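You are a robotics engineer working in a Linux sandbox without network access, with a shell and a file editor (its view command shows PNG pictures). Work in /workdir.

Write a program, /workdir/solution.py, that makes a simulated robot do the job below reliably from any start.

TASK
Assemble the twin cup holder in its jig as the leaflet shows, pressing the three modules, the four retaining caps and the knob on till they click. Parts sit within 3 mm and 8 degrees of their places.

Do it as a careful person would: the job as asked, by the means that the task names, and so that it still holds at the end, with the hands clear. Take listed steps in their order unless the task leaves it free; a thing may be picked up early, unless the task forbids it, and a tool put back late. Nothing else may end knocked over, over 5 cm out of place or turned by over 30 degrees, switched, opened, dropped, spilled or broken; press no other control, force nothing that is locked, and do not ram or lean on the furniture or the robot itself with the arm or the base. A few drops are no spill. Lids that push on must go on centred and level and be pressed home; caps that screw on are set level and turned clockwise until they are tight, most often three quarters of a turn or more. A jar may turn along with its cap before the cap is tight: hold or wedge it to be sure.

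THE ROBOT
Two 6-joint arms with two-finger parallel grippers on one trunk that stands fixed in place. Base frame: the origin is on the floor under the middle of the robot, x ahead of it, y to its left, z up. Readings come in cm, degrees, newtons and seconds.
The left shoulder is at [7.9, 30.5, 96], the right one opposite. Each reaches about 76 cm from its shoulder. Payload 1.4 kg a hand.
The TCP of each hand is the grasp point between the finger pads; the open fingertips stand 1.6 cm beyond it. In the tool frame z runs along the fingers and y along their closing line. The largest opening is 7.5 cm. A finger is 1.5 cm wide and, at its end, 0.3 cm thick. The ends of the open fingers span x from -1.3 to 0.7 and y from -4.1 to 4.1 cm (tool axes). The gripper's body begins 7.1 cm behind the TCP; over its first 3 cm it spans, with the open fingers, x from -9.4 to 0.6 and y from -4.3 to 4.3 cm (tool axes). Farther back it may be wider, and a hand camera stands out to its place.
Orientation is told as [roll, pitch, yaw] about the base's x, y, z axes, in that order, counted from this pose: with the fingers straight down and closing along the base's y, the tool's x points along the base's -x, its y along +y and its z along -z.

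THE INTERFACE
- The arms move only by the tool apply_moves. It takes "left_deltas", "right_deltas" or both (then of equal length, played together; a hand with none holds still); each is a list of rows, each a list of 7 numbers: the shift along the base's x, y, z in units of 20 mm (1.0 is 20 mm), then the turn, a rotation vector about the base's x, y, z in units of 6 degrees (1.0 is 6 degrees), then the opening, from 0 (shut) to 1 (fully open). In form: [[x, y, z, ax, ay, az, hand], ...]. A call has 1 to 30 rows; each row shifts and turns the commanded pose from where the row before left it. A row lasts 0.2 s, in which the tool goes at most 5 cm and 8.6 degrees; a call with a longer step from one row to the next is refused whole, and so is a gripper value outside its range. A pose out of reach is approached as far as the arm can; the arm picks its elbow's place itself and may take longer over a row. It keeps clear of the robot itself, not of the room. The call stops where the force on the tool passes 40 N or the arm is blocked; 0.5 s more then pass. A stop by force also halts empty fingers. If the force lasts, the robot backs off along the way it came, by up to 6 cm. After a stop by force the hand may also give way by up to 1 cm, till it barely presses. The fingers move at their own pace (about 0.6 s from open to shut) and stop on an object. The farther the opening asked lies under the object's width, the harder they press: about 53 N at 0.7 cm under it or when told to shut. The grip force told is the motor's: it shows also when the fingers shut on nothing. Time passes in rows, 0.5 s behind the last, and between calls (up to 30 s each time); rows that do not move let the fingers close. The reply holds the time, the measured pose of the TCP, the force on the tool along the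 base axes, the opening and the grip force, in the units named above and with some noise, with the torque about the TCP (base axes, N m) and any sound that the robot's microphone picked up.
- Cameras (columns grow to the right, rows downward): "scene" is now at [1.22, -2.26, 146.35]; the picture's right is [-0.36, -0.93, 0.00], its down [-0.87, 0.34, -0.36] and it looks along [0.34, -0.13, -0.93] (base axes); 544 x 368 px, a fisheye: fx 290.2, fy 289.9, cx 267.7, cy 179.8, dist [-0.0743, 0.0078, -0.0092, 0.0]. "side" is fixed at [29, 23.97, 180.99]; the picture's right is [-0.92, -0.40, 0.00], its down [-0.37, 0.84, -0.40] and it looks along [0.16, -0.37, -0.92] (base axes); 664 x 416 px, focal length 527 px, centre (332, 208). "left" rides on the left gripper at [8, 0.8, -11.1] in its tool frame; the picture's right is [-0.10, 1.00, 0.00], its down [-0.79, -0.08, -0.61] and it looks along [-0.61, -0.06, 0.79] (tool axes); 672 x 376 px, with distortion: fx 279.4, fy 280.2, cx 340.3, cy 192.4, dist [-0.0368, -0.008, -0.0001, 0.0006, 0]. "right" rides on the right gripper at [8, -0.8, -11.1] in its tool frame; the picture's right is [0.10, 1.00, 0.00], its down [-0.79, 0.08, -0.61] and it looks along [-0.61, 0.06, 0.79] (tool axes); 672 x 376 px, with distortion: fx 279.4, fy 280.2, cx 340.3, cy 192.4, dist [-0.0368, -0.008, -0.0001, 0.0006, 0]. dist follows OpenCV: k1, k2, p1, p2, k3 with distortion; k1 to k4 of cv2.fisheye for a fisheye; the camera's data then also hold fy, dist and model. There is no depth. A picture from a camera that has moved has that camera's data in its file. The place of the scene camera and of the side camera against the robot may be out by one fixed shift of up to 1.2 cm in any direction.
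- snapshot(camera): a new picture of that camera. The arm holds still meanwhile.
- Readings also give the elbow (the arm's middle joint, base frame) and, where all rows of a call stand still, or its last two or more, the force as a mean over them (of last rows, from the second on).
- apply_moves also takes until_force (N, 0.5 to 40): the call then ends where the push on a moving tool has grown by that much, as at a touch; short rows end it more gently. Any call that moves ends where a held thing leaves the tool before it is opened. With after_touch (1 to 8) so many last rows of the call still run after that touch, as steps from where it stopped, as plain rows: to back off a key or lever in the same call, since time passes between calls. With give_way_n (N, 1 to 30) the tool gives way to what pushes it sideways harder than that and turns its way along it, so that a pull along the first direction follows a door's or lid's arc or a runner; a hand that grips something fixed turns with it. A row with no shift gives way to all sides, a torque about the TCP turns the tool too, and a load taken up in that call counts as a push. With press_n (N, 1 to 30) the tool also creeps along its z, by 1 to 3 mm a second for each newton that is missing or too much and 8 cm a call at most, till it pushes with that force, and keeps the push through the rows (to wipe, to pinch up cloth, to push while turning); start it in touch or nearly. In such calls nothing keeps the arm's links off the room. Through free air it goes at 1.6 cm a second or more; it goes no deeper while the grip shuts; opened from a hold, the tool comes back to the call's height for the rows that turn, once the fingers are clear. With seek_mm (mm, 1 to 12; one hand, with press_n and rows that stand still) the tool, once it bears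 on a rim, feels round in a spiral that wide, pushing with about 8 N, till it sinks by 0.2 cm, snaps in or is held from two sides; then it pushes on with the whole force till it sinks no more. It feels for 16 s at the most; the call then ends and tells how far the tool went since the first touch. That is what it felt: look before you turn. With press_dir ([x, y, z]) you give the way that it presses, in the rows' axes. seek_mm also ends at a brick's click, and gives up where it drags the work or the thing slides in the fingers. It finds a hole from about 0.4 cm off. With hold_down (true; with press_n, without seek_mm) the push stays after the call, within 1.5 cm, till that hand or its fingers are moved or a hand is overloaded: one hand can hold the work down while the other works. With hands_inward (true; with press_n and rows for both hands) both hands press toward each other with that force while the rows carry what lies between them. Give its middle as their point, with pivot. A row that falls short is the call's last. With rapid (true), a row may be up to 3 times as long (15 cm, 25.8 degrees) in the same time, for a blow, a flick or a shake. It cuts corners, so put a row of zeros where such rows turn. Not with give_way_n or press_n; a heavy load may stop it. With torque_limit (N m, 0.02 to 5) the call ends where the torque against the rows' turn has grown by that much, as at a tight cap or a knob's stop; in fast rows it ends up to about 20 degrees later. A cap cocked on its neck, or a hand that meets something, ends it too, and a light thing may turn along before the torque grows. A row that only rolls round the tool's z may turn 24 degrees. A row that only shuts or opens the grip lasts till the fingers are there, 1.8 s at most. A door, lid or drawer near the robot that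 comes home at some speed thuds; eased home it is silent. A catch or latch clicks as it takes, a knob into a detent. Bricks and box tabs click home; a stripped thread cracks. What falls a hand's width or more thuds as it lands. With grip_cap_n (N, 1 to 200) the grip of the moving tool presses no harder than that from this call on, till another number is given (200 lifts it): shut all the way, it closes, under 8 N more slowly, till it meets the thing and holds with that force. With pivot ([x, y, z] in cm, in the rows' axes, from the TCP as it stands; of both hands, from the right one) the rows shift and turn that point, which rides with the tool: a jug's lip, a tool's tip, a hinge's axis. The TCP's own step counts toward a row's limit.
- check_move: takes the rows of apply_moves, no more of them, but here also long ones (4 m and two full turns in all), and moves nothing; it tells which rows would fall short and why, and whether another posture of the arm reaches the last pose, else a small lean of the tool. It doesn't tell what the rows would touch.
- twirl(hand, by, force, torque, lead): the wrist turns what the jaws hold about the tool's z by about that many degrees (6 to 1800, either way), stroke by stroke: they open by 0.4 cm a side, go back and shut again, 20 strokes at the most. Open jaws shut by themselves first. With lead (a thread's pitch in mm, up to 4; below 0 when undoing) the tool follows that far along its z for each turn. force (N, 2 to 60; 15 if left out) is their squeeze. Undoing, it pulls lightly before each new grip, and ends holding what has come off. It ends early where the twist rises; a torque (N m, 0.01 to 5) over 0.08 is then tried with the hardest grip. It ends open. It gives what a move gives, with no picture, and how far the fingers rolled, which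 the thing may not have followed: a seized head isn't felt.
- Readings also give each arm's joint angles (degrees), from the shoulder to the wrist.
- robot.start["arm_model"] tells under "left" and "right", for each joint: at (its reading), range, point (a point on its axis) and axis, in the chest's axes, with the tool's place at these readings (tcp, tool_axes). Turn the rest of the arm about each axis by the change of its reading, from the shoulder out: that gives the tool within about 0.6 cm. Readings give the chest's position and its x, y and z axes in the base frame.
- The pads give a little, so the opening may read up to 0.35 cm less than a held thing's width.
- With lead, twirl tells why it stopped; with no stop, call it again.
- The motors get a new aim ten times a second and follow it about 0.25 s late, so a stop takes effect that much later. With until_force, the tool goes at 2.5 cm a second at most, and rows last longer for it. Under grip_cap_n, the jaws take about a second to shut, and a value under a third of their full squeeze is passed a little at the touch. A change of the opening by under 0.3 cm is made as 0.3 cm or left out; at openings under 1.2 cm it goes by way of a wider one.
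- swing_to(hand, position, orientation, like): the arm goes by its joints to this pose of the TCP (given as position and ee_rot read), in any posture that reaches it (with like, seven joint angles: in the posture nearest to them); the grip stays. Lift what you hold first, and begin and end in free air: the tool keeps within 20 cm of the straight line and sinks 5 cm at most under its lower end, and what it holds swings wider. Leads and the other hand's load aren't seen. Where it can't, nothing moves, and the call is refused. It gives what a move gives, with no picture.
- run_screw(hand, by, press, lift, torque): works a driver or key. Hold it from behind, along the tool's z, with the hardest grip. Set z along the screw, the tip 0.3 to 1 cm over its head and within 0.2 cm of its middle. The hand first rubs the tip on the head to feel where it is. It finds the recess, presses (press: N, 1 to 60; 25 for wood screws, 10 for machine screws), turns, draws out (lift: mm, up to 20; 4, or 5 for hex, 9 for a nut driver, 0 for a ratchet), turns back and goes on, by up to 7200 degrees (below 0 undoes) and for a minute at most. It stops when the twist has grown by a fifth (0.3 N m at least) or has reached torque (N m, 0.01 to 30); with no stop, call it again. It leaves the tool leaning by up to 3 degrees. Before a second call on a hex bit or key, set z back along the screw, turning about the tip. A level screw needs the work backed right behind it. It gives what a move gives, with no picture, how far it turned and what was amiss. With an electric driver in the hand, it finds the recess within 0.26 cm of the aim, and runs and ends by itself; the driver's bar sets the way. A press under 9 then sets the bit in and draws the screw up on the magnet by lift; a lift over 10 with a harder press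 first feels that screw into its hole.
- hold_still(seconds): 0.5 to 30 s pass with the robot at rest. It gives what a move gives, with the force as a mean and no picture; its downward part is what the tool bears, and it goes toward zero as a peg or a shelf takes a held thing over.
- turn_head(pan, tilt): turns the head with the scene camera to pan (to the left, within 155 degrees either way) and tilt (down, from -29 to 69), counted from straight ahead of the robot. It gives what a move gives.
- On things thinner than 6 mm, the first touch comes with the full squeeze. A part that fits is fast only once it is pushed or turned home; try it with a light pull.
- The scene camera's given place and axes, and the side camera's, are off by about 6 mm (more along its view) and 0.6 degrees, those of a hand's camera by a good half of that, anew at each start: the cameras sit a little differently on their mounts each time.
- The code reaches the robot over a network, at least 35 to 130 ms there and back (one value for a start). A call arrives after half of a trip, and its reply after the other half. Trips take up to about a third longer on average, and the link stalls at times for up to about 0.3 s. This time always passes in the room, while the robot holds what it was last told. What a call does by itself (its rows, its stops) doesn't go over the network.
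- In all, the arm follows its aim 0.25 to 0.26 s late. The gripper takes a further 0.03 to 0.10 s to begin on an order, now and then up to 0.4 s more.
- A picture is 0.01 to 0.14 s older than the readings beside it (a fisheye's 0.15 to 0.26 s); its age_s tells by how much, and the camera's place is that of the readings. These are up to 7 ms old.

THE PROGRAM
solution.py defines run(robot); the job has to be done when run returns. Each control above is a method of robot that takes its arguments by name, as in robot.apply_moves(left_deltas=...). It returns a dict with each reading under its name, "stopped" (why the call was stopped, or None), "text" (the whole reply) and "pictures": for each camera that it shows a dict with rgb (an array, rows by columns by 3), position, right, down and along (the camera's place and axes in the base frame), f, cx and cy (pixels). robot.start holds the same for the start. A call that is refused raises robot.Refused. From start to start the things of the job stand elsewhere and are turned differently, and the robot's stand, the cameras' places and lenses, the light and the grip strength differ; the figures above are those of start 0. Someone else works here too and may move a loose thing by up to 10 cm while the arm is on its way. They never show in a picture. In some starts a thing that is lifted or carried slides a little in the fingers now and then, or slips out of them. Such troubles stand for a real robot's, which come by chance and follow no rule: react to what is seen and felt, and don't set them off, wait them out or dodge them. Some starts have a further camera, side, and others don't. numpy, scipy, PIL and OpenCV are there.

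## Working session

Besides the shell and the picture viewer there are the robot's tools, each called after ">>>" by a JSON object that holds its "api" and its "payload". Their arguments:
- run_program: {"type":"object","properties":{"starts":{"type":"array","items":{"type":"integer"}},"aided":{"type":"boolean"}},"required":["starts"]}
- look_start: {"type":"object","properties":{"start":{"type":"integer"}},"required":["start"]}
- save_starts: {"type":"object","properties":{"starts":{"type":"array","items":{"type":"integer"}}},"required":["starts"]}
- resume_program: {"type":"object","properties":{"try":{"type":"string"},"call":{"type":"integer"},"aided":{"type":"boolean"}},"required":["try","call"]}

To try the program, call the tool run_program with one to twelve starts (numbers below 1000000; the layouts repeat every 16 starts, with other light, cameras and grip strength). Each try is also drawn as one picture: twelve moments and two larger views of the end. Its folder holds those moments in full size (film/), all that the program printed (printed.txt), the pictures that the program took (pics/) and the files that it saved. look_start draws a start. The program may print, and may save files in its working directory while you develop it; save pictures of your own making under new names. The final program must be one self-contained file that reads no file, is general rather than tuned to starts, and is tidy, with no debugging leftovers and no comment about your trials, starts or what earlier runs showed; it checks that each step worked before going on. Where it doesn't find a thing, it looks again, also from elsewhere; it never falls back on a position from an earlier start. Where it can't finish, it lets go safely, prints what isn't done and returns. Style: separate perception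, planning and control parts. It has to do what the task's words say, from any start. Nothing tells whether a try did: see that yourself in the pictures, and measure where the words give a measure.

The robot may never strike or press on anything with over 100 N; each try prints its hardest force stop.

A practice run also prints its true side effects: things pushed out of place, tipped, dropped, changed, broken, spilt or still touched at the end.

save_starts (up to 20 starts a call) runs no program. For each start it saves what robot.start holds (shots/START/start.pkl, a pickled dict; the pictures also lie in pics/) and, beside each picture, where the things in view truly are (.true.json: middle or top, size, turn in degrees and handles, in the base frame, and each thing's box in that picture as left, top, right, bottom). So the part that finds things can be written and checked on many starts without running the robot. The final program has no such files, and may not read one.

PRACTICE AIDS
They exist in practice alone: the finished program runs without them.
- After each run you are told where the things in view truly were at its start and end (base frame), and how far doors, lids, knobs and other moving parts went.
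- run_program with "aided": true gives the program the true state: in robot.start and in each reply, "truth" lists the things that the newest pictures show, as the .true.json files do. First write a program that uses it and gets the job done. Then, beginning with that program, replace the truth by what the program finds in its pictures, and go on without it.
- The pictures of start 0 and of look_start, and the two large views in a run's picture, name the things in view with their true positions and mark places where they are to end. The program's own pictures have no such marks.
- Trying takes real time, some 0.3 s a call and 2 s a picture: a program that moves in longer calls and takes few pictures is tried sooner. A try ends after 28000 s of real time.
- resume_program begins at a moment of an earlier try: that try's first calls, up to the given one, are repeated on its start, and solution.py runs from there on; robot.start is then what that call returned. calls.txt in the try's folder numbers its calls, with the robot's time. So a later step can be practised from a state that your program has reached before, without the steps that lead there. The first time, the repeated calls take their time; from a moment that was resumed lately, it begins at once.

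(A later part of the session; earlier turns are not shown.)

```bash
cd /workdir/dev && cat src/40_edges.py src/45_search.py
```

```text
# ======================================================================================
# Perception: pictures and edge fitting
# ======================================================================================

class Picture:
    """One camera picture with its lens model and the camera's pose in the base frame."""

    def __init__(self, data, where=None):
        self.rgb = np.ascontiguousarray(data["rgb"])
        self.size = np.array(self.rgb.shape[1::-1])
        self.focal = np.array([data["f"], data.get("fy", data["f"])])
        self.middle = np.array([data["cx"], data["cy"]])
        self.lens, self.dist = data.get("model"), data.get("dist")
        told = pose(np.array([data["right"], data["down"], data["along"]]).T, data["position"])
        self.pose = told if where is None else where
        self.tone = self.rgb.astype(np.float32)
        self.covered = np.zeros(self.rgb.shape[:2], np.uint8)

    def _distort(self, flat):
        x, y = flat[..., 0], flat[..., 1]
        r2 = x * x + y * y
        if self.lens == "fisheye":
            r = np.sqrt(r2) + 1e-9
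            t = np.arctan(r)
            return flat * (t * (1 + sum(k * t ** (2 * i + 2) for i, k in enumerate(self.dist))) / r)[..., None]
        if self.lens == "radial":
            k1, k2, p1, p2, k3 = self.dist
            q = np.minimum(r2, 3.5)
            scale = 1 + q * (k1 + q * (k2 + q * k3))
            return np.stack([x * scale + 2 * p1 * x * y + p2 * (r2 + 2 * x * x),
                             y * scale + p1 * (r2 + 2 * y * y) + 2 * p2 * x * y], -1)
        return flat

    def project(self, points):
        local = (points - self.pose[:3, 3]) @ self.pose[:3, :3]
        return self._distort(local[..., :2] / np.maximum(local[..., 2:], 1e-2)) * self.focal + self.middle

    def rays(self, pixels):
        """Directions in the base frame along which the pixels look."""
        wanted = (np.asarray(pixels, float) - self.middle) / self.focal
        flat = wanted.copy()
        for _ in range(30):
            flat += wanted - self._distort(flat)
        return unit(np.concatenate([flat, np.ones_like(flat[..., :1])], -1) @ self.pose[:3, :3].T)

    def at_height(self, pixels, height):
        rays, eye = self.rays(pixels), self.pose[:3, 3]
        return eye + rays * (height - eye[2]) / np.minimum(rays[..., 2:], -1e-3)

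    def shows(self, pixels, border=3):
        """Which pixels lie in the picture and off the robot's own hand."""
        inside = ((pixels > border) & (pixels < self.size - 1 - border)).all(-1)
        index = np.clip(pixels + 0.5, 0, self.size - 1).astype(int)
        return inside & (self.covered[index[..., 1], index[..., 0]] == 0)

    def sample(self, image, pixels, method=cv2.INTER_LINEAR):
        grid = pixels.astype(np.float32).reshape(len(pixels), -1, 2)
        values = cv2.remap(image, grid[..., 0], grid[..., 1], method, borderMode=cv2.BORDER_REPLICATE)
        return values.reshape(pixels.shape[:-1] + image.shape[2:])

    def normals(self, points, tangents):
        """Pixels of edge points, and the unit normals of the edges in the picture."""
        pixels = self.project(points)
        along = unit(self.project(points + 0.01 * tangents) - pixels)
        return pixels, along[..., ::-1] * (1, -1)

    def slopes(self, points, normals):
        """Pixels that each point moves along its normal for each cm along the base axes."""
        pixels = self.project(points)
        return np.stack([((self.project(points + 0.01 * axis) - pixels) * normals).sum(1) / 0.01
                         for axis in np.eye(3)], 1)

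    def cover_hand(self, tool, opening):
        """Marks the pixels that the camera's own gripper hides."""
        body = np.array(list(itertools.product((0.8, -9.0), (-4.5, 4.5), (-6.7, -10.0))))
        for corners in (*on_both_fingers(FINGER_POINT, opening), *on_both_fingers(FINGER_ROOT, opening), body):
            outline = cv2.convexHull(np.int32(np.clip(self.project(carry(tool, corners)), -2000, 2000)))
            cv2.fillConvexPoly(self.covered, outline, 1)
        self.covered = cv2.dilate(self.covered, np.ones((5, 5), np.uint8))

    def shadow_of(self, bodies):
        """The pixels that the (shape, pose) pairs fill, holes and all."""
        filled = np.zeros_like(self.covered)
        for shape, where in bodies:
            for prism in shape.prisms:
                corners = carry(where, prism.vertices())
                ahead = corners[(corners - self.pose[:3, 3]) @ self.pose[:3, 2] > 1]
                if len(ahead):
                    cv2.fillConvexPoly(filled, cv2.convexHull(np.int32(np.clip(self.project(ahead), -2000, 2000))), 1)
        return filled > 0

    def edge_strength(self, pixels, normals, reach):
        """Offsets along the normals, how fast tone and colour change there, and the brightness there."""
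        offsets = np.arange(-reach - 1, reach + 1.01, 0.5)
        line = pixels[:, None] + offsets[:, None] * normals[:, None]
        along = (normals[:, ::-1] * (1, -1))[:, None]
        profile = sum(self.sample(self.tone, line + k * along, cv2.INTER_CUBIC) for k in (-1, 0, 1)) / 3
        slope = (profile[:, 4:] - profile[:, :-4]) / 2
        grey = slope.mean(2)
        change = np.sqrt(grey ** 2 + 2 * ((slope - grey[..., None]) ** 2).mean(2))
        return offsets[2:-2], change, profile[:, 2:-2].mean(2) + 70

    def find_edges(self, pixels, normals, reach):
        """For each point the offset of the likeliest edge along its normal, and that edge's strength.

        An edge counts by how much it stands out of the shading beside it, so that soft shadows count little.
        """
        offsets, change, level = self.edge_strength(pixels, normals, reach + 2)
        shading = cv2.erode(change, np.ones((1, 11), np.uint8))
        offsets, change, level, shading = offsets[4:-4], change[:, 4:-4], level[:, 4:-4], shading[:, 4:-4]
        peaks = np.zeros_like(change)
        inner = change[:, 1:-1]
        peaks[:, 1:-1] = ((change - shading) / level)[:, 1:-1] * ((inner > change[:, :-2]) & (inner >= change[:, 2:]))
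        best = (np.sqrt(peaks) * np.exp(-(offsets / reach) ** 2)).argmax(1).clip(1, len(offsets) - 2)
        row = np.arange(len(pixels))
        before, peak, after = (change[row, best + k] for k in (-1, 0, 1))
        fine = 0.25 * (before - after) / np.minimum(before - 2 * peak + after, -1e-9)
        return offsets[best] + np.clip(fine, -0.5, 0.5), peaks[row, best]


@dataclass
class Fit:
    pose: np.ndarray
    support: float = 0.0        # share of the edges in view that the picture bears out
    count: int = 0              # edge points in view
    information: np.ndarray = None


EDGE_FLOOR = 0.0145


def edges_in_view(picture, shape, where, others=()):
    """Indices of the shape's edge points that neither it nor the other (shape, pose) pairs hide."""
    eye = picture.pose[:3, 3]
    index = shape.seen_edges(carry(inverse(where), eye))
    index = index[picture.shows(picture.project(carry(where, shape.points[index])))]
    for other, there in others:
        into = inverse(there)
        index = index[~other.hides(carry(into @ where, shape.points[index]), carry(into, eye))]
    return index


def spread(shifts, turns, axes=None):
    """Information matrix of a pose known to these deviations, along the given axes."""
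    root = np.diag(1 / np.r_[np.broadcast_to(shifts, 3), np.broadcast_to(turns, 3)])
    if axes is not None:
        root = root @ np.kron(np.eye(2), axes.T)
    return root.T @ root


def robust_step(slopes, offsets, trust, reach, prior, strayed):
    """The step that best explains the offsets that agree with each other, and its information matrix."""
    step = np.zeros(6)
    for width in (1.0, 0.5, 0.3, 0.2, 0.2):
        weights = trust / (1 + ((offsets - slopes @ step) / (width * reach)) ** 2)
        information = slopes.T @ (slopes * weights[:, None])
        step = np.linalg.solve(information + prior, slopes.T @ (weights * offsets) - prior @ strayed)
    return step, information


def fit_edges(picture, shape, start, prior, others=(), reaches=(6, 4, 3, 2, 2), expected=None):
    """Pose at which the shape's edges best match the picture; prior holds it to the expected pose."""
    expected = start if expected is None else expected
    now, index = start, ()
    for count, reach in enumerate(reaches):
        if count in (0, 2):
            index = edges_in_view(picture, shape, now, others)
        if len(index) < 8:
            return Fit(start)
        points = carry(now, shape.points[index])
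        pixels, normals = picture.normals(points, shape.tangents[index] @ now[:3, :3].T)
        offsets, strength = picture.find_edges(pixels, normals, reach)
        by_point = picture.slopes(points, normals)
        slopes = np.c_[by_point, np.cross(points - now[:3, 3], by_point) * DEG]
        trust = np.clip(strength / EDGE_FLOOR - 0.6, 0, 2) / 2 / (0.5 + 0.1 * reach) ** 2
        step, information = robust_step(slopes, offsets, trust, reach, prior, gap(now, expected))
        now = nudge(now, step)
    borne_out = (np.abs(offsets - slopes @ step) < 0.7) & (strength > EDGE_FLOOR)
    return Fit(now, borne_out.mean(), len(index), information)


# ======================================================================================
# Perception: searching for outlines
# ======================================================================================

class PlanView:
    """A picture as seen from straight above on a level plane, and the edges in it."""

    def __init__(self, picture, low, high, height, cell):
        self.low, self.cell = np.asarray(low, float), cell
        xs, ys = (np.arange(a, b, cell) for a, b in zip(low, high))
        self.points = np.stack(np.broadcast_arrays(xs[None], ys[:, None], height), -1)
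        self.pixels = picture.project(self.points)
        self.valid = picture.shows(self.pixels, 1).astype(np.float32)
        self.grey = picture.sample(picture.tone, self.pixels).mean(2)

    def edge_field(self, blur, full=0.04, sharp=False):
        """Each cell's edge as a vector at twice its angle, of length one at full contrast.

        If only sharp edges are wanted, an edge counts by how much it stands out of the shading about it.
        """
        tone = cv2.GaussianBlur(np.log(self.grey + 25), (0, 0), blur)
        across, down = (cv2.Sobel(tone, -1, *order) * (blur / 8) for order in ((1, 0), (0, 1)))
        size = np.hypot(across, down) + 1e-6
        own = size - sharp * cv2.morphologyEx(size, cv2.MORPH_OPEN, cv2.getStructuringElement(cv2.MORPH_ELLIPSE, (7, 7)))
        scale = self.valid * own ** 2 / (own ** 2 + full ** 2) / size ** 2
        return (across ** 2 - down ** 2) * scale, 2 * across * down * scale

    def match(self, field, points, tangents):
        """How well the edges bear out an outline whose origin lies at each cell, from -1 to 1."""
        half = int(np.abs(points[:, :2]).max() / self.cell) + 2
        cells = np.rint(points[:, :2] / self.cell).astype(int) + half
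        angle = 2 * np.arctan2(tangents[:, 0], -tangents[:, 1])
        sums = []
        for image, weights in zip((*field, self.valid), (np.cos(angle), np.sin(angle), 1.0)):
            kernel = np.zeros((2 * half + 1,) * 2, np.float32)
            np.add.at(kernel, (cells[:, 1], cells[:, 0]), weights)
            sums.append(cv2.filter2D(image, -1, kernel, borderType=cv2.BORDER_CONSTANT))
        return (sums[0] + sums[1]) / np.maximum(sums[2], 0.6 * len(points))

    def peaks(self, score, floor, apart, most):
        """The cells of the highest separate peaks."""
        size = 2 * int(apart / self.cell) + 1
        rows, columns = np.nonzero((score == cv2.dilate(score, np.ones((size, size), np.uint8))) & (score > floor))
        order = np.argsort(-score[rows, columns])[:most]
        return list(zip(rows[order], columns[order]))


def search_outline(picture, shape, low, high, levels, yaws, cell, most=3):
    """The likeliest level poses of a shape, by the rims of its top face, with that face at one of the levels."""
    top = shape.prisms[0].high
    rim = (np.abs(shape.points[:, 2] - top) < 1e-3)
    found = []
    for level in levels:
        view = PlanView(picture, low, high, level, cell)
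        field = view.edge_field(1.3)
        for yaw in yaws:
            turned = rot(2, yaw)
            score = view.match(field, shape.points[rim] @ turned.T, shape.tangents[rim] @ turned.T)
            found += [(score[k], pose(turned, view.points[k] - top * Z_AXIS)) for k in view.peaks(score, 0, 3, 1)]
    found.sort(key=lambda item: -item[0])
    return found[:most]


def fit_housing(picture, expected, doubt, hiders=()):
    """The housing's pose in a picture whose camera is known to about doubt (cm, at the housing)."""
    prior = spread(2 * doubt + 0.2, 3 * doubt + 0.5)
    best = fit_edges(picture, HOUSING, expected, prior, hiders) if doubt < 0.6 else Fit(expected)
    if best.support < 0.6:
        reach = 14 + 2 * doubt
        levels = expected[2, 3] + np.array([0, -0.8, 0.8]) * doubt
        yaws = heading(expected) + np.linspace(-3, 3, 5) * min(doubt, 3)
        for _, start in search_outline(picture, HOUSING, expected[:2, 3] - reach, expected[:2, 3] + reach,
                                       levels, yaws, 0.25):
            fit = fit_edges(picture, HOUSING, start, prior, hiders, (10, 8, 6, 4, 3, 2, 2))
            if norm(gap(fit.pose, expected)[:3]) < 2 + 4 * doubt:
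                best = max(best, fit, key=lambda f: f.support)
    return best


def discover_housing(picture):
    """The housing's fit in a picture, wherever it stands before the robot, or None.

    The bezel has the same outline, but its size in the picture shows that it lies lower.
    """
    starts = []
    for _, start in search_outline(picture, HOUSING, (25, -55), (80, 40), HOUSING_TOP + np.array([-2, 0, 2]),
                                   np.arange(-118, -61, 4), 0.3, 20):
        if all(norm(start[:2, 3] - other[:2, 3]) > 5 for other in starts):
            starts.append(start)
    reaches = (10, 8, 6, 4, 3, 2, 2) if picture.pose[2, 3] < 125 else (3, 2, 2, 2)
    fits = [fit_edges(picture, HOUSING, start, spread(3, 5), (), reaches) for start in starts[:3]]
    return max((fit for fit in fits if fit.support > 0.8 and fit.count > 200 and abs(fit.pose[2, 3] - HOUSING_TOP) < 2.8),
               key=lambda fit: fit.support, default=None)


def agreed_housing(fits):
    """The housing's pose from its fits by camera; those that don't ride on a hand are placed best."""
    best = max(fits.values(), key=lambda fit: fit.support).pose
    rows = np.array([(*fit.pose[:2, 3], heading(fit.pose), 1 if camera in HANDS else 4) for camera, fit in fits.items()
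                     if norm(fit.pose[:2, 3] - best[:2, 3]) < 8])
    x, y, yaw = np.average(rows[:, :3], 0, rows[:, 3])
    return pose(rot(2, yaw), (x, y, HOUSING_TOP))


def fit_camera_mount(picture, mount, opening):
    """The camera's pose in the tool frame, from the outlines of the dark fingers against what lies behind."""
    pieces = [(a + (b - a) * t, unit(b - a), outward) for line, outward in ((FINGER_FRONT, 1), (FINGER_BACK, -1))
              for a, b in zip(line, line[1:]) for t in (0.125, 0.375, 0.625, 0.875)]
    points, tangents, outward = (np.array(column) for column in zip(*pieces))
    points = on_both_fingers(points, opening).reshape(-1, 3)
    tangents, outward = on_both_fingers(tangents, 0).reshape(-1, 3), np.r_[outward, -outward]
    prior, now, grey = spread(0.3, 0.25), mount, picture.tone.mean(2)
    for reach in (16, 10, 6, 3, 2, 2):
        picture.pose = now
        pixels, normals = picture.normals(points, tangents)
        normals *= np.sign(((picture.project(points + 0.01 * outward[:, None] * Y_AXIS) - pixels) * normals)
                           .sum(1, keepdims=True))
        offsets = np.arange(-reach - 1, reach + 1.01, 0.25)
        profile = picture.sample(grey, pixels[:, None] + offsets[:, None] * normals[:, None], cv2.INTER_CUBIC)
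        rise, offsets = profile[:, 8:] - profile[:, :-8], offsets[4:-4]
        best = (rise * np.exp(-0.5 * (offsets / reach) ** 2)).argmax(1)
        by_point = -picture.slopes(points, normals)
        slopes = np.c_[by_point, np.cross(points - now[:3, 3], by_point) * DEG]
        trust = (rise.max(1) > 12) / 0.5 ** 2
        step, information = robust_step(slopes, offsets[best], trust, reach, prior, gap(now, mount))
        now = nudge(now, step)
    return Fit(now, np.mean((np.abs(offsets[best] - slopes @ step) < 0.7) & (trust > 0)), len(points), information)
```

```bash
cd /workdir/dev && cat src/47_finding.py src/50_calibration.py src/55_world.py
```

```text
# ======================================================================================
# Perception: finding the parts
# ======================================================================================

# For each colour its span of hues, its least saturation and its least chroma.
HUES = {"orange": (5, 36, 0.33, 20), "yellow": (40, 68, 0.33, 16), "green": (100, 170, 0.22, 8),
        "blue": (190, 240, 0.33, 22)}
COLOURS = ["plain", "dark", *HUES]


def colour_map(picture):
    """Each pixel's index in COLOURS, judged against the light table."""
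    tone = cv2.GaussianBlur(picture.tone, (0, 0), 0.7)
    few = tone[::4, ::4].reshape(-1, 3)
    grey = few.mean(1)
    white = np.median(few[(np.ptp(few, axis=1) < 0.35 * grey) & (grey >= np.median(grey))], 0)
    hue, saturation, value = cv2.split(cv2.cvtColor(tone * (white.mean() / white), cv2.COLOR_RGB2HSV))
    around = cv2.morphologyEx(cv2.resize(value, None, fx=0.25, fy=0.25, interpolation=cv2.INTER_AREA),
                              cv2.MORPH_CLOSE, np.ones((25, 25), np.uint8))
    colours = (value < 0.52 * cv2.resize(around, value.shape[::-1])).astype(np.uint8)
    for name, (low, high, vivid, chroma) in HUES.items():
        colours[(saturation > vivid) & (saturation * value > chroma) & (hue > low) & (hue < high)] = COLOURS.index(name)
    return colours


@dataclass(eq=False)
class Sighting:
    kind: Kind
    fit: Fit
    score: float
    distance: float
    margin: float = 1.0     # by how much it beats the best unlike pose

    @property
    def middle(self):
        return carry(self.fit.pose, self.kind.shape.centre)

    def depth_doubt(self, eye):
        """The likely error of its place, as a vector along the line of sight: its size tells little of its distance."""
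        return unit(self.middle - eye) * self.distance ** 2 / (650 * self.kind.shape.radius)

    def on_table(self, eye):
        """Its pose at rest on the table, brought there along the line of sight as far as that is in doubt."""
        doubt, drop = self.depth_doubt(eye), settled(self.kind, self.fit.pose)[2, 3] - self.fit.pose[2, 3]
        return settled(self.kind, shift(*doubt * doubt[2] * drop / (doubt[2] ** 2 + 0.05 ** 2)) @ self.fit.pose)


class Finder:
    """Finds parts in one picture. Hiders are (shape, pose) pairs that may stand in the way."""

    def __init__(self, picture, hiders=()):
        self.picture, self.hiders, self.colours = picture, list(hiders), colour_map(picture)

    @property
    def eye(self):
        return self.picture.pose[:3, 3]

    def _skin_in_view(self, shape, poses):
        """For a stack of poses: the pixels of the skin points, the area each shows, and the colour there."""
        points = carry(poses, shape.skin)
        toward = self.eye - points
        depth = -toward @ self.picture.pose[:3, 2]
        facing = np.maximum((shape.skin_normals @ np.swapaxes(poses[..., :3, :3], -1, -2) * toward).sum(-1), 0)
        area = facing * (shape.prisms[0].spacing * self.picture.focal[0]) ** 2 / np.maximum(depth, 1) ** 3
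        pixels = self.picture.project(points)
        index = np.clip(pixels + 0.5, 0, self.picture.size - 1).astype(int)
        return pixels, area * self.picture.shows(pixels, 1), self.colours[index[..., 1], index[..., 0]]

    @staticmethod
    def _agreement(shape, area, seen):
        """The share of the main colour's area that shows it, and a bonus or malus for the other colours."""
        main = shape.prisms[0].colour
        shares = []
        for colour in dict.fromkeys(p.colour for p in shape.prisms):
            own = area * (shape.colours == colour)
            right = seen == COLOURS.index(colour) if colour in (main, "blue", "dark") else seen != COLOURS.index(main)
            if colour == main == "plain":
                right = seen <= 1
            shares.append(((own * right).sum(-1) / np.maximum(own.sum(-1), 1e-6), own.sum(-1) / (area.sum(-1) + 1e-6)))
        return shares[0][0], sum((share - 0.7) * np.minimum(12 * part, 0.5) for share, part in shares[1:])

    def _in_the_way(self, shape, where):
        return [(other, there) for other, there in self.hiders
                if segment_gap(there[:3, 3], self.eye, where[:3, 3]) < other.radius + shape.radius + 1]

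    def _bare_skin(self, shape, where):
        """As _skin_in_view for one pose, but without what the body itself or others hide."""
        pixels, area, seen = self._skin_in_view(shape, where)
        for other, there in [(shape, where), *self._in_the_way(shape, where)]:
            facing, into = np.flatnonzero(area > 0), inverse(there)
            area[facing[other.hides(carry(into @ where, shape.skin[facing]), carry(into, self.eye))]] = 0
        return pixels, area, seen

    def sees(self, kind, where):
        """Whether most of a part at that pose would be in view."""
        shape = kind.shape
        if not self.picture.shows(self.picture.project(carry(where, shape.centre)), 0) and not kind.flat:
            return False
        in_view = edges_in_view(self.picture, shape, where, self._in_the_way(shape, where))
        return len(in_view) > 0.6 * len(shape.seen_edges(carry(inverse(where), self.eye)))

    def judge(self, kind, start, prior, reach=0.3, expected=None):
        """Fits the part from a pose that is off by about reach, and scores it by its edges and colours (0 to 1)."""
        shape = kind.shape
        distance = norm(carry(start, shape.centre) - self.eye)
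        first = np.clip(reach * self.picture.focal[0] / distance, 3, 12)
        reaches = (*np.rint(np.geomspace(first, 2, 3 + int(first > 5) + int(first > 8))), 2)
        fit = fit_edges(self.picture, shape, start, prior, self._in_the_way(shape, start), reaches, expected)
        share, bonus = self._agreement(shape, *self._bare_skin(shape, fit.pose)[1:])
        in_view = min(1.0, fit.count / (0.6 * len(shape.seen_edges(carry(inverse(fit.pose), self.eye))) + 1))
        if kind.stud:
            share *= 0.6 + 0.4 * self.end_agrees(kind, fit.pose)
        return Sighting(kind, fit, (fit.support * share + 0.5 * bonus) * in_view, distance)

    def top_mark(self, kind, where):
        """How many pixels speak for a module's top being where that pose has it, less those against.

        The top is told by a shaft that stands out, or by a patch that is bluer than the body.
        """
        picture, shape = self.picture, kind.shape
        if kind.height > shape.prisms[0].high + 0.1:
            index = edges_in_view(picture, shape, where, self._in_the_way(shape, where))
            index = index[shape.points[index, 2] > shape.prisms[0].high + 0.1]
            if not len(index):
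                return 0.0
            pixels, normals = picture.normals(carry(where, shape.points[index]), shape.tangents[index] @ where[:3, :3].T)
            offsets, strength = picture.find_edges(pixels, normals, 2)
            return 2 * (((np.abs(offsets) < 1.2) & (strength > EDGE_FLOOR)) - 0.5).sum()
        pixels, area, _ = self._bare_skin(shape, where)
        tone = picture.sample(picture.tone, pixels) + 10
        blueness = (tone[:, 2] - tone[:, 0]) / tone.sum(1)
        body, patch = area * (shape.colours == kind.colour), area * (shape.colours != kind.colour)
        excess = patch @ blueness / (patch.sum() + 1e-6) - body @ blueness / (body.sum() + 1e-6)
        return patch.sum() * np.clip(excess / 0.015 - 1, -0.4, 1.5)

    def end_agrees(self, kind, where):
        """How well the end of a small round part that faces the camera looks as it should: blank, or with a hole."""
        picture, radius = self.picture, kind.shape.vertices[:, 0].max()
        toward = unit(self.eye - where[:3, 3])
        facing = where[:3, 2] @ toward
        if abs(facing) < 0.3:
            return 0.5
        middle = carry(where, (0, 0, kind.height * (facing > 0)))
        across = unit(np.cross(where[:3, 2], toward))
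        pixels, normals = picture.normals(middle + np.outer(np.linspace(-0.4, 0.4, 5) * radius, across), across)
        reach = 0.6 * radius * abs(facing) * picture.focal[0] / norm(self.eye - middle)
        blank = (picture.find_edges(pixels, normals, max(round(reach - 0.5), 1))[1] < 2 * EDGE_FLOOR).mean()
        return blank if facing > 0 else 1 - blank

    def nearby(self, kind, where):
        """The best fit of a part that lies about so, on no known surface."""
        starts = [where] + [shift(*offset) @ where for offset in circle(0.6, step=60)]
        prior = spread((0.6, 0.6, 0.2), 5)
        return max((self.judge(kind, start, prior, 0.35) for start in starts), key=lambda s: s.fit.support)

    def on_table(self, kind, starts, doubt=0.25, reach=0.4):
        """The best fit among poses on the table, with its margin over those that lie another way."""
        prior = spread((1, 1, doubt), (0.7, 0.7, 12))
        found = [self.judge(kind, start, prior, reach) for start in starts]
        found.sort(key=lambda s: -s.score)
        best = found[0]
        if kind.module:
            both = [best, self.judge(kind, end_for_end(kind, best.fit.pose), prior, 0.1)]
            lead = self.top_mark(kind, both[0].fit.pose) - self.top_mark(kind, both[1].fit.pose)
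            both[int(lead < 0)].score, both[int(lead < 0)].margin = max(s.score for s in both), abs(lead) / 50
            return both[int(lead < 0)]
        unlike = [s for s in found if turn_between(kind, s.fit.pose, best.fit.pose) > 25]
        best.margin = best.score - unlike[0].score if unlike else 1.0
        return best

    def _poses_for_blob(self, kind, pixels, rests, most=6):
        """The poses on the table at which the part best covers a blob of its colour."""
        shape, centre, poses = kind.shape, pixels.mean(0), []
        main = shape.colours == kind.colour
        for rest in rests:
            height = carry(kind.rests[rest], shape.centre)[2]
            place = self.picture.at_height(centre, height)
            stack = kind.lying(rest, kind.yaws(rest, 15.0), place)
            shown, area, _ = self._skin_in_view(shape, stack)
            middles = (shown * (area * main)[..., None]).sum(1) / ((area * main).sum(1, keepdims=True) + 1e-6)
            stack[:, :3, 3] += place - self.picture.at_height(middles, height)
            poses.append(stack)
        poses = np.concatenate(poses)
        _, area, seen = self._skin_in_view(shape, poses)
        share, bonus = self._agreement(shape, area, seen)
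        size = (area * main).sum(1)
        scores = share * size / np.maximum(size + len(pixels) - share * size, size) + 0.5 * bonus
        chosen = []
        for k in np.argsort(-scores):
            if len(chosen) < most and scores[k] > 0.35 and all(turn_between(kind, poses[k], c) > 25 for c in chosen):
                chosen.append(poses[k])
        return chosen

    def _by_colour(self, kind, low, high, rests):
        mask = (self.colours == COLOURS.index(kind.colour)) & (self.picture.covered == 0)
        if kind.colour == "dark":
            mask &= ~self.picture.shadow_of(self.hiders)
        _, labels, stats, centres = cv2.connectedComponentsWithStats(
            cv2.morphologyEx(mask.astype(np.uint8), cv2.MORPH_OPEN, np.ones((2, 2), np.uint8), anchor=(0, 0)))
        places = self.picture.at_height(centres, TABLE_Z + 1.2)
        depth = (places - self.eye) @ self.picture.pose[:3, 2]
        usual = len(kind.shape.skin) / 4 * (kind.shape.prisms[0].spacing * self.picture.focal[0]) ** 2
        sizes = stats[:, cv2.CC_STAT_AREA] / (usual * norm(places - self.eye, axis=1) / depth ** 3)
        for k in np.flatnonzero((places[:, :2] > low).all(1) & (places[:, :2] < high).all(1)
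                                & (sizes > 0.25) & (sizes < 3.5)):
            pixels = np.argwhere(labels == k)[:, ::-1].astype(float)
            pieces = [pixels]
            if sizes[k] > 1.2 and len(kind.places) > 1:
                along = (pixels - pixels.mean(0)) @ np.linalg.svd(pixels - pixels.mean(0), False)[2][0]
                pieces += [pixels[along < 0], pixels[along >= 0]]
            yield from filter(None, (self._poses_for_blob(kind, piece, rests) for piece in pieces))

    def _by_outline(self, kind, low, high):
        shape = kind.shape
        top = shape.prisms[0].high
        rim = np.abs(shape.points[:, 2] - top) < 1e-3
        margin = shape.radius + 0.5
        cell = shape.radius ** 0.45 * np.clip(norm(np.r_[(low + high) / 2, TABLE_Z] - self.eye) / 300, 0.06, 0.12)
        view = PlanView(self.picture, low - margin, high + margin, TABLE_Z + top, cell)
        field = view.edge_field(1.2, *((0.006, True) if kind.colour == "plain" else ()))
        yaws = np.arange(0, 180, 15 if shape.radius < 6 else 5) if kind.folds else [0]
        scores = np.array([view.match(field, shape.points[rim] @ rot(2, yaw).T, shape.tangents[rim] @ rot(2, yaw).T)
                           for yaw in yaws])
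        inside = ((view.points[..., :2] > low) & (view.points[..., :2] < high)).all(-1)
        floor, apart = (0.3, 0.6) if shape.radius < 2 else (0.2, 3)
        for cell in view.peaks(scores.max(0) * inside, floor, apart, 2 * len(kind.places) + 3):
            # The rim that matched may be the upper or the lower one.
            yaw, level = yaws[scores[:, cell[0], cell[1]].argmax()], TABLE_Z + shape.prisms[0].bevel
            places = [view.points[cell], self.picture.at_height(view.pixels[cell], level)]
            yield [kind.lying(0, yaw + half, place) for place in places for half in ((0, 180) if kind.folds == 1 else (0,))]

    def shows(self, kind, place, reach):
        """Whether the picture shows a place on the table, with enough of the kind's colour within reach of it."""
        pixels = self.picture.project(np.c_[np.vstack([circle(r, place[:2], 10) for r in np.arange(0.3, reach, 0.4)]),
                                            np.full(36 * len(np.arange(0.3, reach, 0.4)), TABLE_Z + 0.8)])
        columns, rows = pixels[self.picture.shows(pixels)].astype(int).T
        return (self.colours[rows, columns] == COLOURS.index(kind.colour)).sum() > kind.shape.radius ** 2

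    def find(self, kind, place, reach, tumbled=False):
        """Sightings of a kind on the table, within reach of a place; tumbled ones may lie any way."""
        low, high = place[:2] - reach, place[:2] + reach
        if kind.colour == "plain" or kind.flat:
            candidates = self._by_outline(kind, low, high) if self.shows(kind, place, 1.2 * reach + 2) else []
        else:
            usual = [0, 1] if kind.module else [0]
            candidates = self._by_colour(kind, low, high, range(len(kind.rests)) if tumbled else usual)
        found = []
        for sighting in sorted((self.on_table(kind, starts) for starts in candidates), key=lambda s: -s.score):
            if sighting.score > 0.3 and all(norm(sighting.middle - s.middle) > 1.3 for s in found):
                found.append(sighting)
        return found


def segment_gap(point, start, end):
    along = np.clip((point - start) @ (end - start) / ((end - start) @ (end - start)), 0, 1)
    return norm(start + along * (end - start) - point)


def settled(kind, where, level=TABLE_Z):
    """The pose in which a part that nearly rests on a level surface truly does."""
    if kind.folds or abs(where[2, 2]) > 0.7:
        down = where[:3, np.abs(where[2, :3]).argmax()]
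    else:
        down = unit(np.cross(where[:3, 2], np.cross(where[:3, 2], Z_AXIS)))
    swing = np.cross(down * -np.sign(down[2]), -Z_AXIS)
    axes = turn(unit(swing) * np.arcsin(norm(swing)) / DEG) @ where[:3, :3]
    upright = pose(axes, carry(where, kind.shape.centre) - axes @ kind.shape.centre)
    return lifted(upright, level - carry(upright, kind.shape.vertices)[:, 2].min())


def end_for_end(kind, where):
    """The pose in which a module's body fills the same space the other way up."""
    axis = int(abs(where[2, 1]) > abs(where[2, 0]))
    return where @ shift(z=kind.shape.prisms[0].high) @ pose(rot(axis, 180))


def turn_between(kind, a, b):
    """The angle between two poses of a part, its symmetry allowed for."""
    traces = np.einsum("sij,ij->s", a[:3, :3] @ kind.symmetries[:, :3, :3], b[:3, :3])
    return np.arccos(np.clip((traces.max() - 1) / 2, -1, 1)) / DEG


# ======================================================================================
# Perception: where the hand truly is
# ======================================================================================

class Calibration:
    """How one arm's true joints and camera differ from its readings, learned from known things in view.

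    The values are a shift of the arm's base, a step of the camera on its mount, and for each joint
    an offset, the play toward its last motion, the sag under load and the play toward that load.
    """

    USUAL = np.r_[np.zeros(15), -0.18, -0.07, -0.03, -0.02, -0.08, -0.05, 0, 0.09, 0, 0.35, 0.2, 0, 0, 0, 0, 0.02, 0.05, 0]
    DOUBT = np.r_[3, 3, 0.2, np.full(6, np.inf), 2, 1.5, 1.5, 4, 3, 3, np.full(6, 0.05),
                  0.01, 0.04, 0.1, 0.2, 0.2, 0.2, 0.01, 0.01, 0.01, 0.05, 0.05, 0.05]
    SCATTER = np.diag([0.04, 0.04, 0.04, 0.12, 0.12, 0.12]) ** 2

    def __init__(self, hand, mount):
        self.hand, self.mount = hand, mount.pose
        self.values, self.views = self.USUAL.copy(), []
        self.local = np.eye(4)      # a last correction, good near the posture of the latest view
        unsure = np.linalg.inv(mount.information + spread(0.3, 0.25)) + np.linalg.inv(spread(0.05, 0.1))
        self.prior = np.diag(self.DOUBT ** -2.0)
        self.prior[3:9, 3:9] = np.linalg.inv(unsure)

    def _traits(self, q, trend):
        load = weight_torques(self.hand, q)
        return np.stack([np.ones_like(load), trend + 0 * load, load, np.tanh(load / 0.05)], -2)

    def _tool(self, values, q, traits):
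        return shift(*values[:3]) @ forward(self.hand, q + (values[9:].reshape(4, 6) * traits).sum(-2))

    def tool(self, q, trend):
        """The tool's true pose at these readings, the joints having last moved with that trend."""
        return self.local @ self._tool(self.values, q, self._traits(q, trend))

    def camera(self):
        """The camera's true pose in the tool frame."""
        return nudge(self.mount, self.values[3:9])

    def rough_readings(self, tool):
        return backward(self.hand, shift(*-self.values[:3]) @ tool) - self.values[9:15]

    def rough_tools(self, q):
        return shift(*self.values[:3]) @ forward(self.hand, q + self.values[9:15])

    def readings(self, tool, trend=0.0):
        """The joint readings at which the tool truly has that pose, or comes nearest to it."""
        true = backward(self.hand, shift(*-self.values[:3]) @ inverse(self.local) @ tool, least_bend=10.0)
        return true - (self.values[9:].reshape(4, 6) * self._traits(true - self.values[9:15], trend)).sum(-2)

    def learn(self, q, trend, picture, fit, truth, unsure=0.0):
        """Takes in that a thing fitted in the picture truly has a pose (known but for the covariance unsure)."""
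        camera = truth @ inverse(fit.pose) @ picture.pose
        to_camera = lever(camera[:3, 3] - truth[:3, 3])
        variance = np.linalg.inv(fit.information + spread(50, 100)) + unsure
        weight = np.linalg.cholesky(np.linalg.inv(to_camera @ variance @ to_camera.T + self.SCATTER)).T
        self.views.append((q, self._traits(q, trend), camera, weight))
        self.views = self.views[:15] + self.views[15:][-60:]
        qs, traits, cameras, weights = (np.array(column) for column in zip(*self.views))

        def misfit(values):
            errors = gap(self._tool(values, qs, traits) @ nudge(self.mount, values[3:9]), cameras)
            return (weights @ errors[..., None])[..., 0]

        errors = misfit(self.values)
        slopes = np.stack([misfit(self.values + step) - errors for step in np.eye(len(self.values)) * 0.01], -1) * 100
        trust = np.ones(len(qs))
        for _ in range(4):
            weighted = (slopes * trust[:, None, None]).reshape(-1, len(self.values))
            step = -np.linalg.solve(weighted.T @ slopes.reshape(weighted.shape) + self.prior,
                                    weighted.T @ errors.ravel() + self.prior @ (self.values - self.USUAL))
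            trust = 1 / (1 + ((errors + slopes @ step) ** 2).sum(1) / 25)
        self.values, self.local = self.values + step, np.eye(4)
        seen = self.tool(q, trend) @ self.camera() @ inverse(camera) @ truth
        known = np.linalg.inv(variance)
        left = np.linalg.solve(known + spread(0.2, 0.2), known @ gap(seen, truth))
        self.local = truth @ inverse(nudge(truth, left))


# ======================================================================================
# Perception: what is known of the job
# ======================================================================================

@dataclass(eq=False)
class Part:
    kind: Kind
    pose: np.ndarray
    certainty: float = 0.0  # how sure it is which way round it lies, from 0 to 1
    place: int = None       # the index of its place in the housing, once it is there

    @property
    def middle(self):
        return carry(self.pose, self.kind.shape.centre)

    @property
    def aloft(self):
        """Whether it lies on or in the housing rather than on the table."""
        return carry(self.pose, self.kind.shape.vertices)[:, 2].min() > TABLE_Z + 0.6


class World:
    """The housing's pose and the parts found so far."""

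    def __init__(self, housing):
        self.housing, self.parts = housing, []

    def bodies(self, without=None):
        return [(HOUSING, self.housing)] + [(p.kind.shape, p.pose) for p in self.parts if p is not without]

    def fitted(self, without=None):
        """The parts in the housing that may hide some of its top face."""
        return [(p.kind.shape, p.pose) for p in self.parts
                if p.place is not None and p is not without and p.kind.name != "mat"]

    def fixed(self):
        return [(HOUSING, self.housing), *self.fitted()]

    def cover(self, without=None):
        """The bezel, once it is fitted."""
        return next((p for p in self.parts if p.kind.name == "bezel" and p.place is not None and p is not without), None)

    def top_level(self):
        return self.cover().pose[2, 3] + self.cover().kind.height if self.cover() else HOUSING_TOP

    def loose(self, kind=None):
        return [p for p in self.parts if p.place is None and kind in (None, p.kind)]

    def room(self, points):
        """How far points lie within this job's stretch of the bench, as seen from above."""
        x, y, _ = carry(inverse(self.housing), points).T
        outside = [np.max([x0 - x, x - x1, y0 - y, y - y1], 0) for x0, x1, y0, y1, _ in FURNITURE]
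        return np.min([y - BENCH_FRONT, BENCH_BACK - y, *outside], 0)

    def missing(self, kind):
        return len(kind.places) - sum(part.kind is kind for part in self.parts)

    def free_places(self, kind):
        taken = {p.place for p in self.parts if p.kind is kind}
        return [k for k in range(len(kind.places)) if k not in taken]
```

```bash
cd /workdir/dev && cat src/57_watch.py src/58_survey.py src/60_clearance.py
```

```text
# ======================================================================================
# Perception: looking with a hand's camera
# ======================================================================================

@dataclass
class Hold:
    """A part in a hand, and its pose in the tool frame."""
    arm: "Arm"
    part: Part
    pose: np.ndarray
    width: float

    @property
    def now(self):
        return self.arm.tool @ self.pose

    @property
    def firm(self):
        return not self.arm.grip and self.arm.width > 0.5 * self.width


def most_like(kind, found, expected):
    """Of the poses that are alike for the part, the one nearest to the expected pose."""
    if not kind.folds:
        swing = np.cross(expected[:3, 2], found[:3, 2])
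        return pose(turn(unit(swing) * np.arctan2(norm(swing), expected[:3, 2] @ found[:3, 2]) / DEG)
                    @ expected[:3, :3], found[:3, 3]) if expected[:3, 2] @ found[:3, 2] > -0.9 else found
    alike = found @ kind.symmetries
    return alike[np.einsum("sij,ij->s", alike[:, :3, :3], expected[:3, :3]).argmax()]


class Watcher:
    """Keeps the world, the holds and the calibrations in step with what the hands' cameras show."""

    def __init__(self, world):
        self.world = world

    def anchor(self, arm, picture, hiders=(), without=None, doubt=0.3):
        """Places the arm and its picture against the housing, or against the bezel once that covers it."""
        world = self.world
        cover = world.cover(without)
        hiders = list(hiders) + [body for body in world.fitted(without) if body[0] is not KINDS["bezel"].shape]
        shape, truth = (cover.kind.shape, cover.pose) if cover else (HOUSING, world.housing)
        if len(edges_in_view(picture, shape, truth)) < 150 or unit(picture.pose[:3, 3] - truth[:3, 3])[2] < 0.15:
            return False
        fit = fit_edges(picture, shape, truth, spread(0.6, 1.0), hiders) if cover else fit_housing(
            picture, truth, doubt, hiders)
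        log('  anchor', dump('anchor', picture, ('bezel' if cover else 'H', fit.pose)), fit.support, fit.count, gap(fit.pose, truth))  #dbg
        if fit.support < (0.45 if cover else 0.65) or fit.count < 100:
            return False
        arm.calibration.learn(arm.q, arm.trend, picture, fit, truth)
        arm.place(picture)
        return True

    @staticmethod
    def in_hand(hold, picture, loose=1.0, hiders=()):
        """Refines a hold, and tells whether the picture shows the part in it."""
        tool, kind, finder = hold.arm.tool, hold.part.kind, Finder(picture, hiders)
        pinch = carry(tool, PAD)
        ray, about_pinch = unit(pinch - picture.pose[:3, 3]), lever(pinch - hold.now[:3, 3])

        def fit(step, shifts, turns, depth):
            """One view tells little of the depth, so that is held close to what it was."""
            prior = spread(shifts, turns, tool[:3, :3]) + np.outer(*[np.r_[ray, 0, 0, 0] / depth] * 2)
            start = shift(*pinch) @ nudge(np.eye(4), step) @ shift(*-pinch) @ hold.now
            return finder.judge(kind, start, about_pinch.T @ prior @ about_pinch, 0.35).fit

        turns = np.array((2, 3, 2) if kind.flat else (0.15, 0.15, 0.15))
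        best = fit(np.zeros(6), np.array([0.15, 0.03, 0.15]) * loose, turns * loose, 0.02)
        if best.support < 0.7 and (kind.flat or loose > 1):
            x, y, _ = tool[:3, :3].T
            if kind.flat:
                steps = [np.r_[0, 0, 0, sway * x + pitch * y] for sway in range(-8, 9, 4) for pitch in (-8, 0, 8)]
            else:
                steps = [np.r_[slide * np.cross(ray, y), 0, 0, 0] for slide in (-0.9, -0.45, 0.45, 0.9)]
            slipped = max((fit(step, (0.3, 0.03, 0.3), 1.5 * turns, 0.02 + 0.2 * kind.flat) for step in steps),
                          key=lambda f: f.support * min(f.count, best.count + 20))
            log('  slipped', best.support, slipped.support)  #dbg
            best = slipped if slipped.support > max(best.support + 0.15, 0.5) else best
        found = inverse(tool) @ most_like(kind, best.pose, hold.now)
        log('  held', dump('held', picture, (kind.name, best.pose)), best.support, best.count, gap(found, hold.pose))  #dbg
        if best.support > 0.35:
            hold.pose = found
        return best.support > 0.35

    def over_housing(self, hold, loose=0.5):
        """Looks at the held part and the housing together."""
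        picture = hold.arm.look()
        anchored = self.anchor(hold.arm, picture, [(hold.part.kind.shape, hold.now)], hold.part)
        self.in_hand(hold, picture, loose, [(HOUSING, self.world.housing)])
        return anchored

    def resting(self, hold, level):
        """Settles how far from the camera a held part is, while it rests on a surface of that level."""
        if self.over_housing(hold):
            ray = unit(hold.now[:3, 3] - carry(hold.arm.tool, hold.arm.calibration.camera()[:3, 3]))
            along = (level - hold.now[2, 3]) / min(ray[2], -0.25)
            log('  resting', along, ray[2])  #dbg
            if abs(along) < 1.2:
                hold.pose = inverse(hold.arm.tool) @ shift(*ray * along) @ hold.now

    @staticmethod
    def _believe(part, sighting, picture):
        """Takes in a sighting of a loose part. A module is turned end for end only on the stronger evidence."""
        kind, where = part.kind, sighting.on_table(picture.pose[:3, 3])
        if kind.module:
            opposed = where[:3, 2] @ part.pose[:3, 2] < -0.5
            lead = part.certainty + sighting.margin * (-1 if opposed else 1)
            where = end_for_end(kind, where) if opposed and lead > 0 else where
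            part.certainty = min(abs(lead), 1.0)
        part.pose = settled(kind, most_like(kind, where, part.pose))

    @staticmethod
    def _ground(arm, picture, sighting):
        """Corrects the arm's height by a part that is seen to rest on the table."""
        before, doubt = picture.pose, np.r_[sighting.depth_doubt(picture.pose[:3, 3]), 0, 0, 0]
        unsure = np.diag([3, 3, 0.03, 20, 20, 20]) ** 2 + np.outer(doubt, doubt)
        arm.calibration.learn(arm.q, arm.trend, picture, sighting.fit, settled(sighting.kind, sighting.fit.pose), unsure)
        arm.place(picture)
        sighting.fit.pose = picture.pose @ inverse(before) @ sighting.fit.pose

    def locate(self, arm, part):
        """Finds a loose part anew near where it should lie, and its neighbours with it."""
        world, kind, picture = self.world, part.kind, arm.look()
        anchored = self.anchor(arm, picture, [(p.kind.shape, p.pose) for p in world.loose()])
        finder, others = Finder(picture, world.bodies(part)), [p for p in world.parts if p is not part]
        if part.aloft:
            sighting = finder.nearby(kind, part.pose)
            log('  locate aloft', kind.name, dump('locate', picture, (kind.name, sighting.fit.pose)), sighting.fit.support, gap(sighting.fit.pose, part.pose))  #dbg
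            part.pose = most_like(kind, sighting.fit.pose, part.pose)
            return sighting.fit.support > 0.5
        found = [finder.on_table(kind, [part.pose]), *finder.find(kind, part.middle, 3.0)]
        if max(s.score for s in found) < 0.7:
            found += finder.find(kind, part.middle, 4.0, tumbled=True)
        best = max((s for s in found if not any(overlap(kind, s.fit.pose, p) for p in others)),
                   key=lambda s: s.score, default=None)
        if best: log('  locate', kind.name, dump('locate', picture, (kind.name, best.fit.pose)), 'A' * anchored, best.score, best.margin, part.certainty, gap(most_like(kind, best.fit.pose, part.pose), part.pose))  #dbg
        if best is None or best.score < 0.5:
            return False
        if not anchored:
            self._ground(arm, picture, best)
        drift = shift(*best.middle - part.middle)
        self._believe(part, best, picture)
        for other in world.loose():
            if other is not part and not other.aloft and norm(other.middle - part.middle) < 9 + other.kind.shape.radius:
                finder.hiders = world.bodies(other)
                sighting = finder.on_table(other.kind, [other.pose, drift @ other.pose], reach=0.6)
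                if sighting.score > 0.65 and norm(sighting.middle - other.middle) < 2:
                    self._believe(other, sighting, picture)
        return True

    def in_place(self, arm, part, place):
        """The sighting of a part in the housing, and its step from its place."""
        picture, kind = arm.look(), part.kind
        self.anchor(arm, picture, [(kind.shape, part.pose)], part)
        goal = most_like(kind, self.world.housing @ kind.places[place], part.pose)
        finder = Finder(picture, [(HOUSING, self.world.housing), *self.world.fitted(part)])
        prior = spread((0.15, 0.15, 0.5), (2, 2, 3)) if kind.flat else spread((0.04, 0.04, 0.5), 1.0)
        best = max((finder.judge(kind, lifted(goal, height), prior, 0.2)
                    for height in np.arange(0, min(kind.entry, 1.7) + 0.1, 0.4)), key=lambda s: s.fit.support)
        step = gap(most_like(kind, best.fit.pose, goal), goal)
        log('  placed', dump('placed', picture, (kind.name, best.fit.pose)), best.score, best.fit.support, best.fit.count, step)  #dbg
        return best, step


# ======================================================================================
# Perception: the survey of the bench
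# ======================================================================================

def overlap(kind, where, part):
    """Whether a part of that kind, at that pose, would lie within a known part or be that part itself."""
    if kind is part.kind and norm(carry(where, kind.shape.centre) - part.middle) < 2.0:
        return True
    points = carry(inverse(part.pose) @ where, kind.shape.skin - 0.1 * kind.shape.skin_normals)
    return (part.kind.shape.distance(points) < 0.15).mean() > 0.2


class Survey:
    """Finds loose parts in several pictures, each taken of one spot of the bench."""

    REACH = 11.5

    def __init__(self, world):
        self.world, self.views = world, []

    def add(self, picture, spot):
        self.views.append((Finder(picture, self.world.fixed()), spot))

    def _merit(self, sighting):
        """How well the best placed pictures bear out a sighting."""
        kind, scores = sighting.kind, [sighting.score]
        near = sorted((finder for finder, _ in self.views), key=lambda finder: norm(finder.eye - sighting.middle))
        for finder in near:
            if len(scores) < 4 and finder.sees(kind, sighting.fit.pose):
                scores.append(finder.judge(kind, sighting.fit.pose, spread((1, 1, 0.2), (0.5, 0.5, 5)), 0.8).score)
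        return np.mean(sorted(scores)[-3:]) * (0.85 + 0.05 * min(len(scores), 3))

    def candidates(self, kind, tumbled=False):
        """The separate sightings of a kind that other pictures bear out, the best first."""
        sightings = [s for finder, spot in self.views for s in finder.find(kind, spot, self.REACH, tumbled)
                     if self.world.room(s.middle) > -0.3]
        sightings.sort(key=lambda s: s.distance / 150 - s.score - 0.2 * min(s.margin, 0.3))
        separate = []
        for sighting in sightings:
            if all(norm(sighting.middle - s.middle) > 1.0 + 0.5 * kind.shape.radius for s in separate):
                separate.append(sighting)
        for sighting in separate:
            sighting.score = self._merit(sighting)
        return sorted(separate, key=lambda s: -s.score)

    def complete(self, kind, tumbled=False, floor=0.4):
        """Adds the missing parts of a kind to the world, as far as the pictures show them."""
        world = self.world
        if world.missing(kind):
            for sighting in self.candidates(kind, tumbled):
                log('  cand', kind.name, sighting.score, sighting.margin, carry(inverse(world.housing), sighting.middle), any(overlap(kind, sighting.fit.pose, part) for part in world.parts))  #dbg
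                if world.missing(kind) and sighting.score > floor and not any(
                        overlap(kind, sighting.fit.pose, part) for part in world.parts):
                    world.parts.append(Part(kind, settled(kind, sighting.fit.pose), min(sighting.margin, 0.3)))
        return not world.missing(kind)


# ======================================================================================
# Planning: clearance
# ======================================================================================

PARK = {hand: pose(attitude(0), (26, 33 * side, 99)) for hand, side in SIDE.items()}
NEVER = 1e3     # the cost of what can't be done


class Relief:
    """The heights of the things on and around the table, on a grid, widened by three margins."""

    LOW, CELL, SIZE = np.array([10.0, -75.0]), 0.125, np.array([680, 1080])
    TIGHT, NEAR, WIDE = range(3)

    def __init__(self, world, without=None):
        heights = np.full(self.SIZE, TABLE_Z - 0.1, np.float32)      # the soft arm may graze the table
        for *box, height in FURNITURE:
            corners = carry(world.housing, np.c_[rectangle(*box), np.zeros(4)])[:, :2]
            cv2.fillConvexPoly(heights, np.int32((corners - self.LOW) / self.CELL)[:, ::-1].copy(), TABLE_Z + height)
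        for shape, where in world.bodies(without):
            points = carry(where, shape.skin)
            np.maximum.at(heights, self._cells(points), points[:, 2].astype(np.float32))
        self.layers = [cv2.dilate(heights, np.ones((size, size), np.uint8)) for size in (3, 7, 17)]

    def _cells(self, points):
        cells = np.clip((points[..., :2] - self.LOW) / self.CELL, 0, self.SIZE - 1).astype(np.int32)
        return cells[..., 0], cells[..., 1]

    def height(self, points, layer):
        return self.layers[layer][self._cells(points)]

    def clearance(self, points, layer):
        """The least height of each cloud of points over the relief."""
        return (points[..., 2] - self.height(points, layer)).min(-1)


class Space:
    """Rates the poses of the hands by the arms' reach and by what stands in their way."""

    def __init__(self, relief, calibrations):
        self.relief, self.calibrations = relief, calibrations

    def posture_cost(self, hand, tools):
        q = self.calibrations[hand].rough_readings(tools)
        room = np.minimum(q - JOINT_LOW, JOINT_HIGH - q) / (1, 1, 4.7, 1, 1, 1)
        cost = (np.maximum(12 - room, 0) ** 2).sum(-1) / 20
        return np.where(room.min(-1) > 4, cost, NEVER), q

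    def body_points(self, hand, tools, q):
        """Points on the gripper's body, the camera and the wrist."""
        (_, _, _, centre), wrist, _ = links(hand, q + self.calibrations[hand].values[9:15])
        wrist = pose(wrist, centre + self.calibrations[hand].values[:3])
        return np.concatenate([carry(tools, BODY_CLOUD), carry(wrist, WRIST_CLOUD)], -2)

    def body_cost(self, hand, tools, q, margin=0.7):
        points = self.body_points(hand, tools, q)
        free = self.relief.clearance(points, Relief.WIDE) - margin
        other = PARK[HANDS[1 - HANDS.index(hand)]][:2, 3]
        apart = norm(np.maximum((points[..., :2] - other) * (1, -SIDE[hand]) * (1, -1), 0), axis=-1).min(-1)
        return np.where((free > 0) & (apart > 18), np.maximum(1 - free, 0), NEVER)

    def finger_cost(self, tools, openings):
        points = finger_points(tools, openings)
        tight, near = (self.relief.clearance(points, layer) for layer in (Relief.TIGHT, Relief.NEAR))
        return np.where(tight > -0.06, 1.5 * (near < -0.06), NEVER)

    def cost(self, hand, tools, openings=None, lift=3.0):
        """The cost of each tool pose in a stack, reached from above; the fingers count if openings are given."""
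        cost, q = self.posture_cost(hand, tools)
        live = np.flatnonzero(cost < NEVER)
        cost[live] = np.maximum(cost[live], self.posture_cost(hand, lifted(tools[live], lift))[0])
        for chunk in np.array_split(live, len(live) // 2000 + 1):
            cost[chunk] += self.body_cost(hand, tools[chunk], q[chunk])
            if openings is not None:
                chunk = chunk[cost[chunk] < NEVER]
                cost[chunk] += self.finger_cost(tools[chunk], np.broadcast_to(openings, len(tools))[chunk])
        return cost
```

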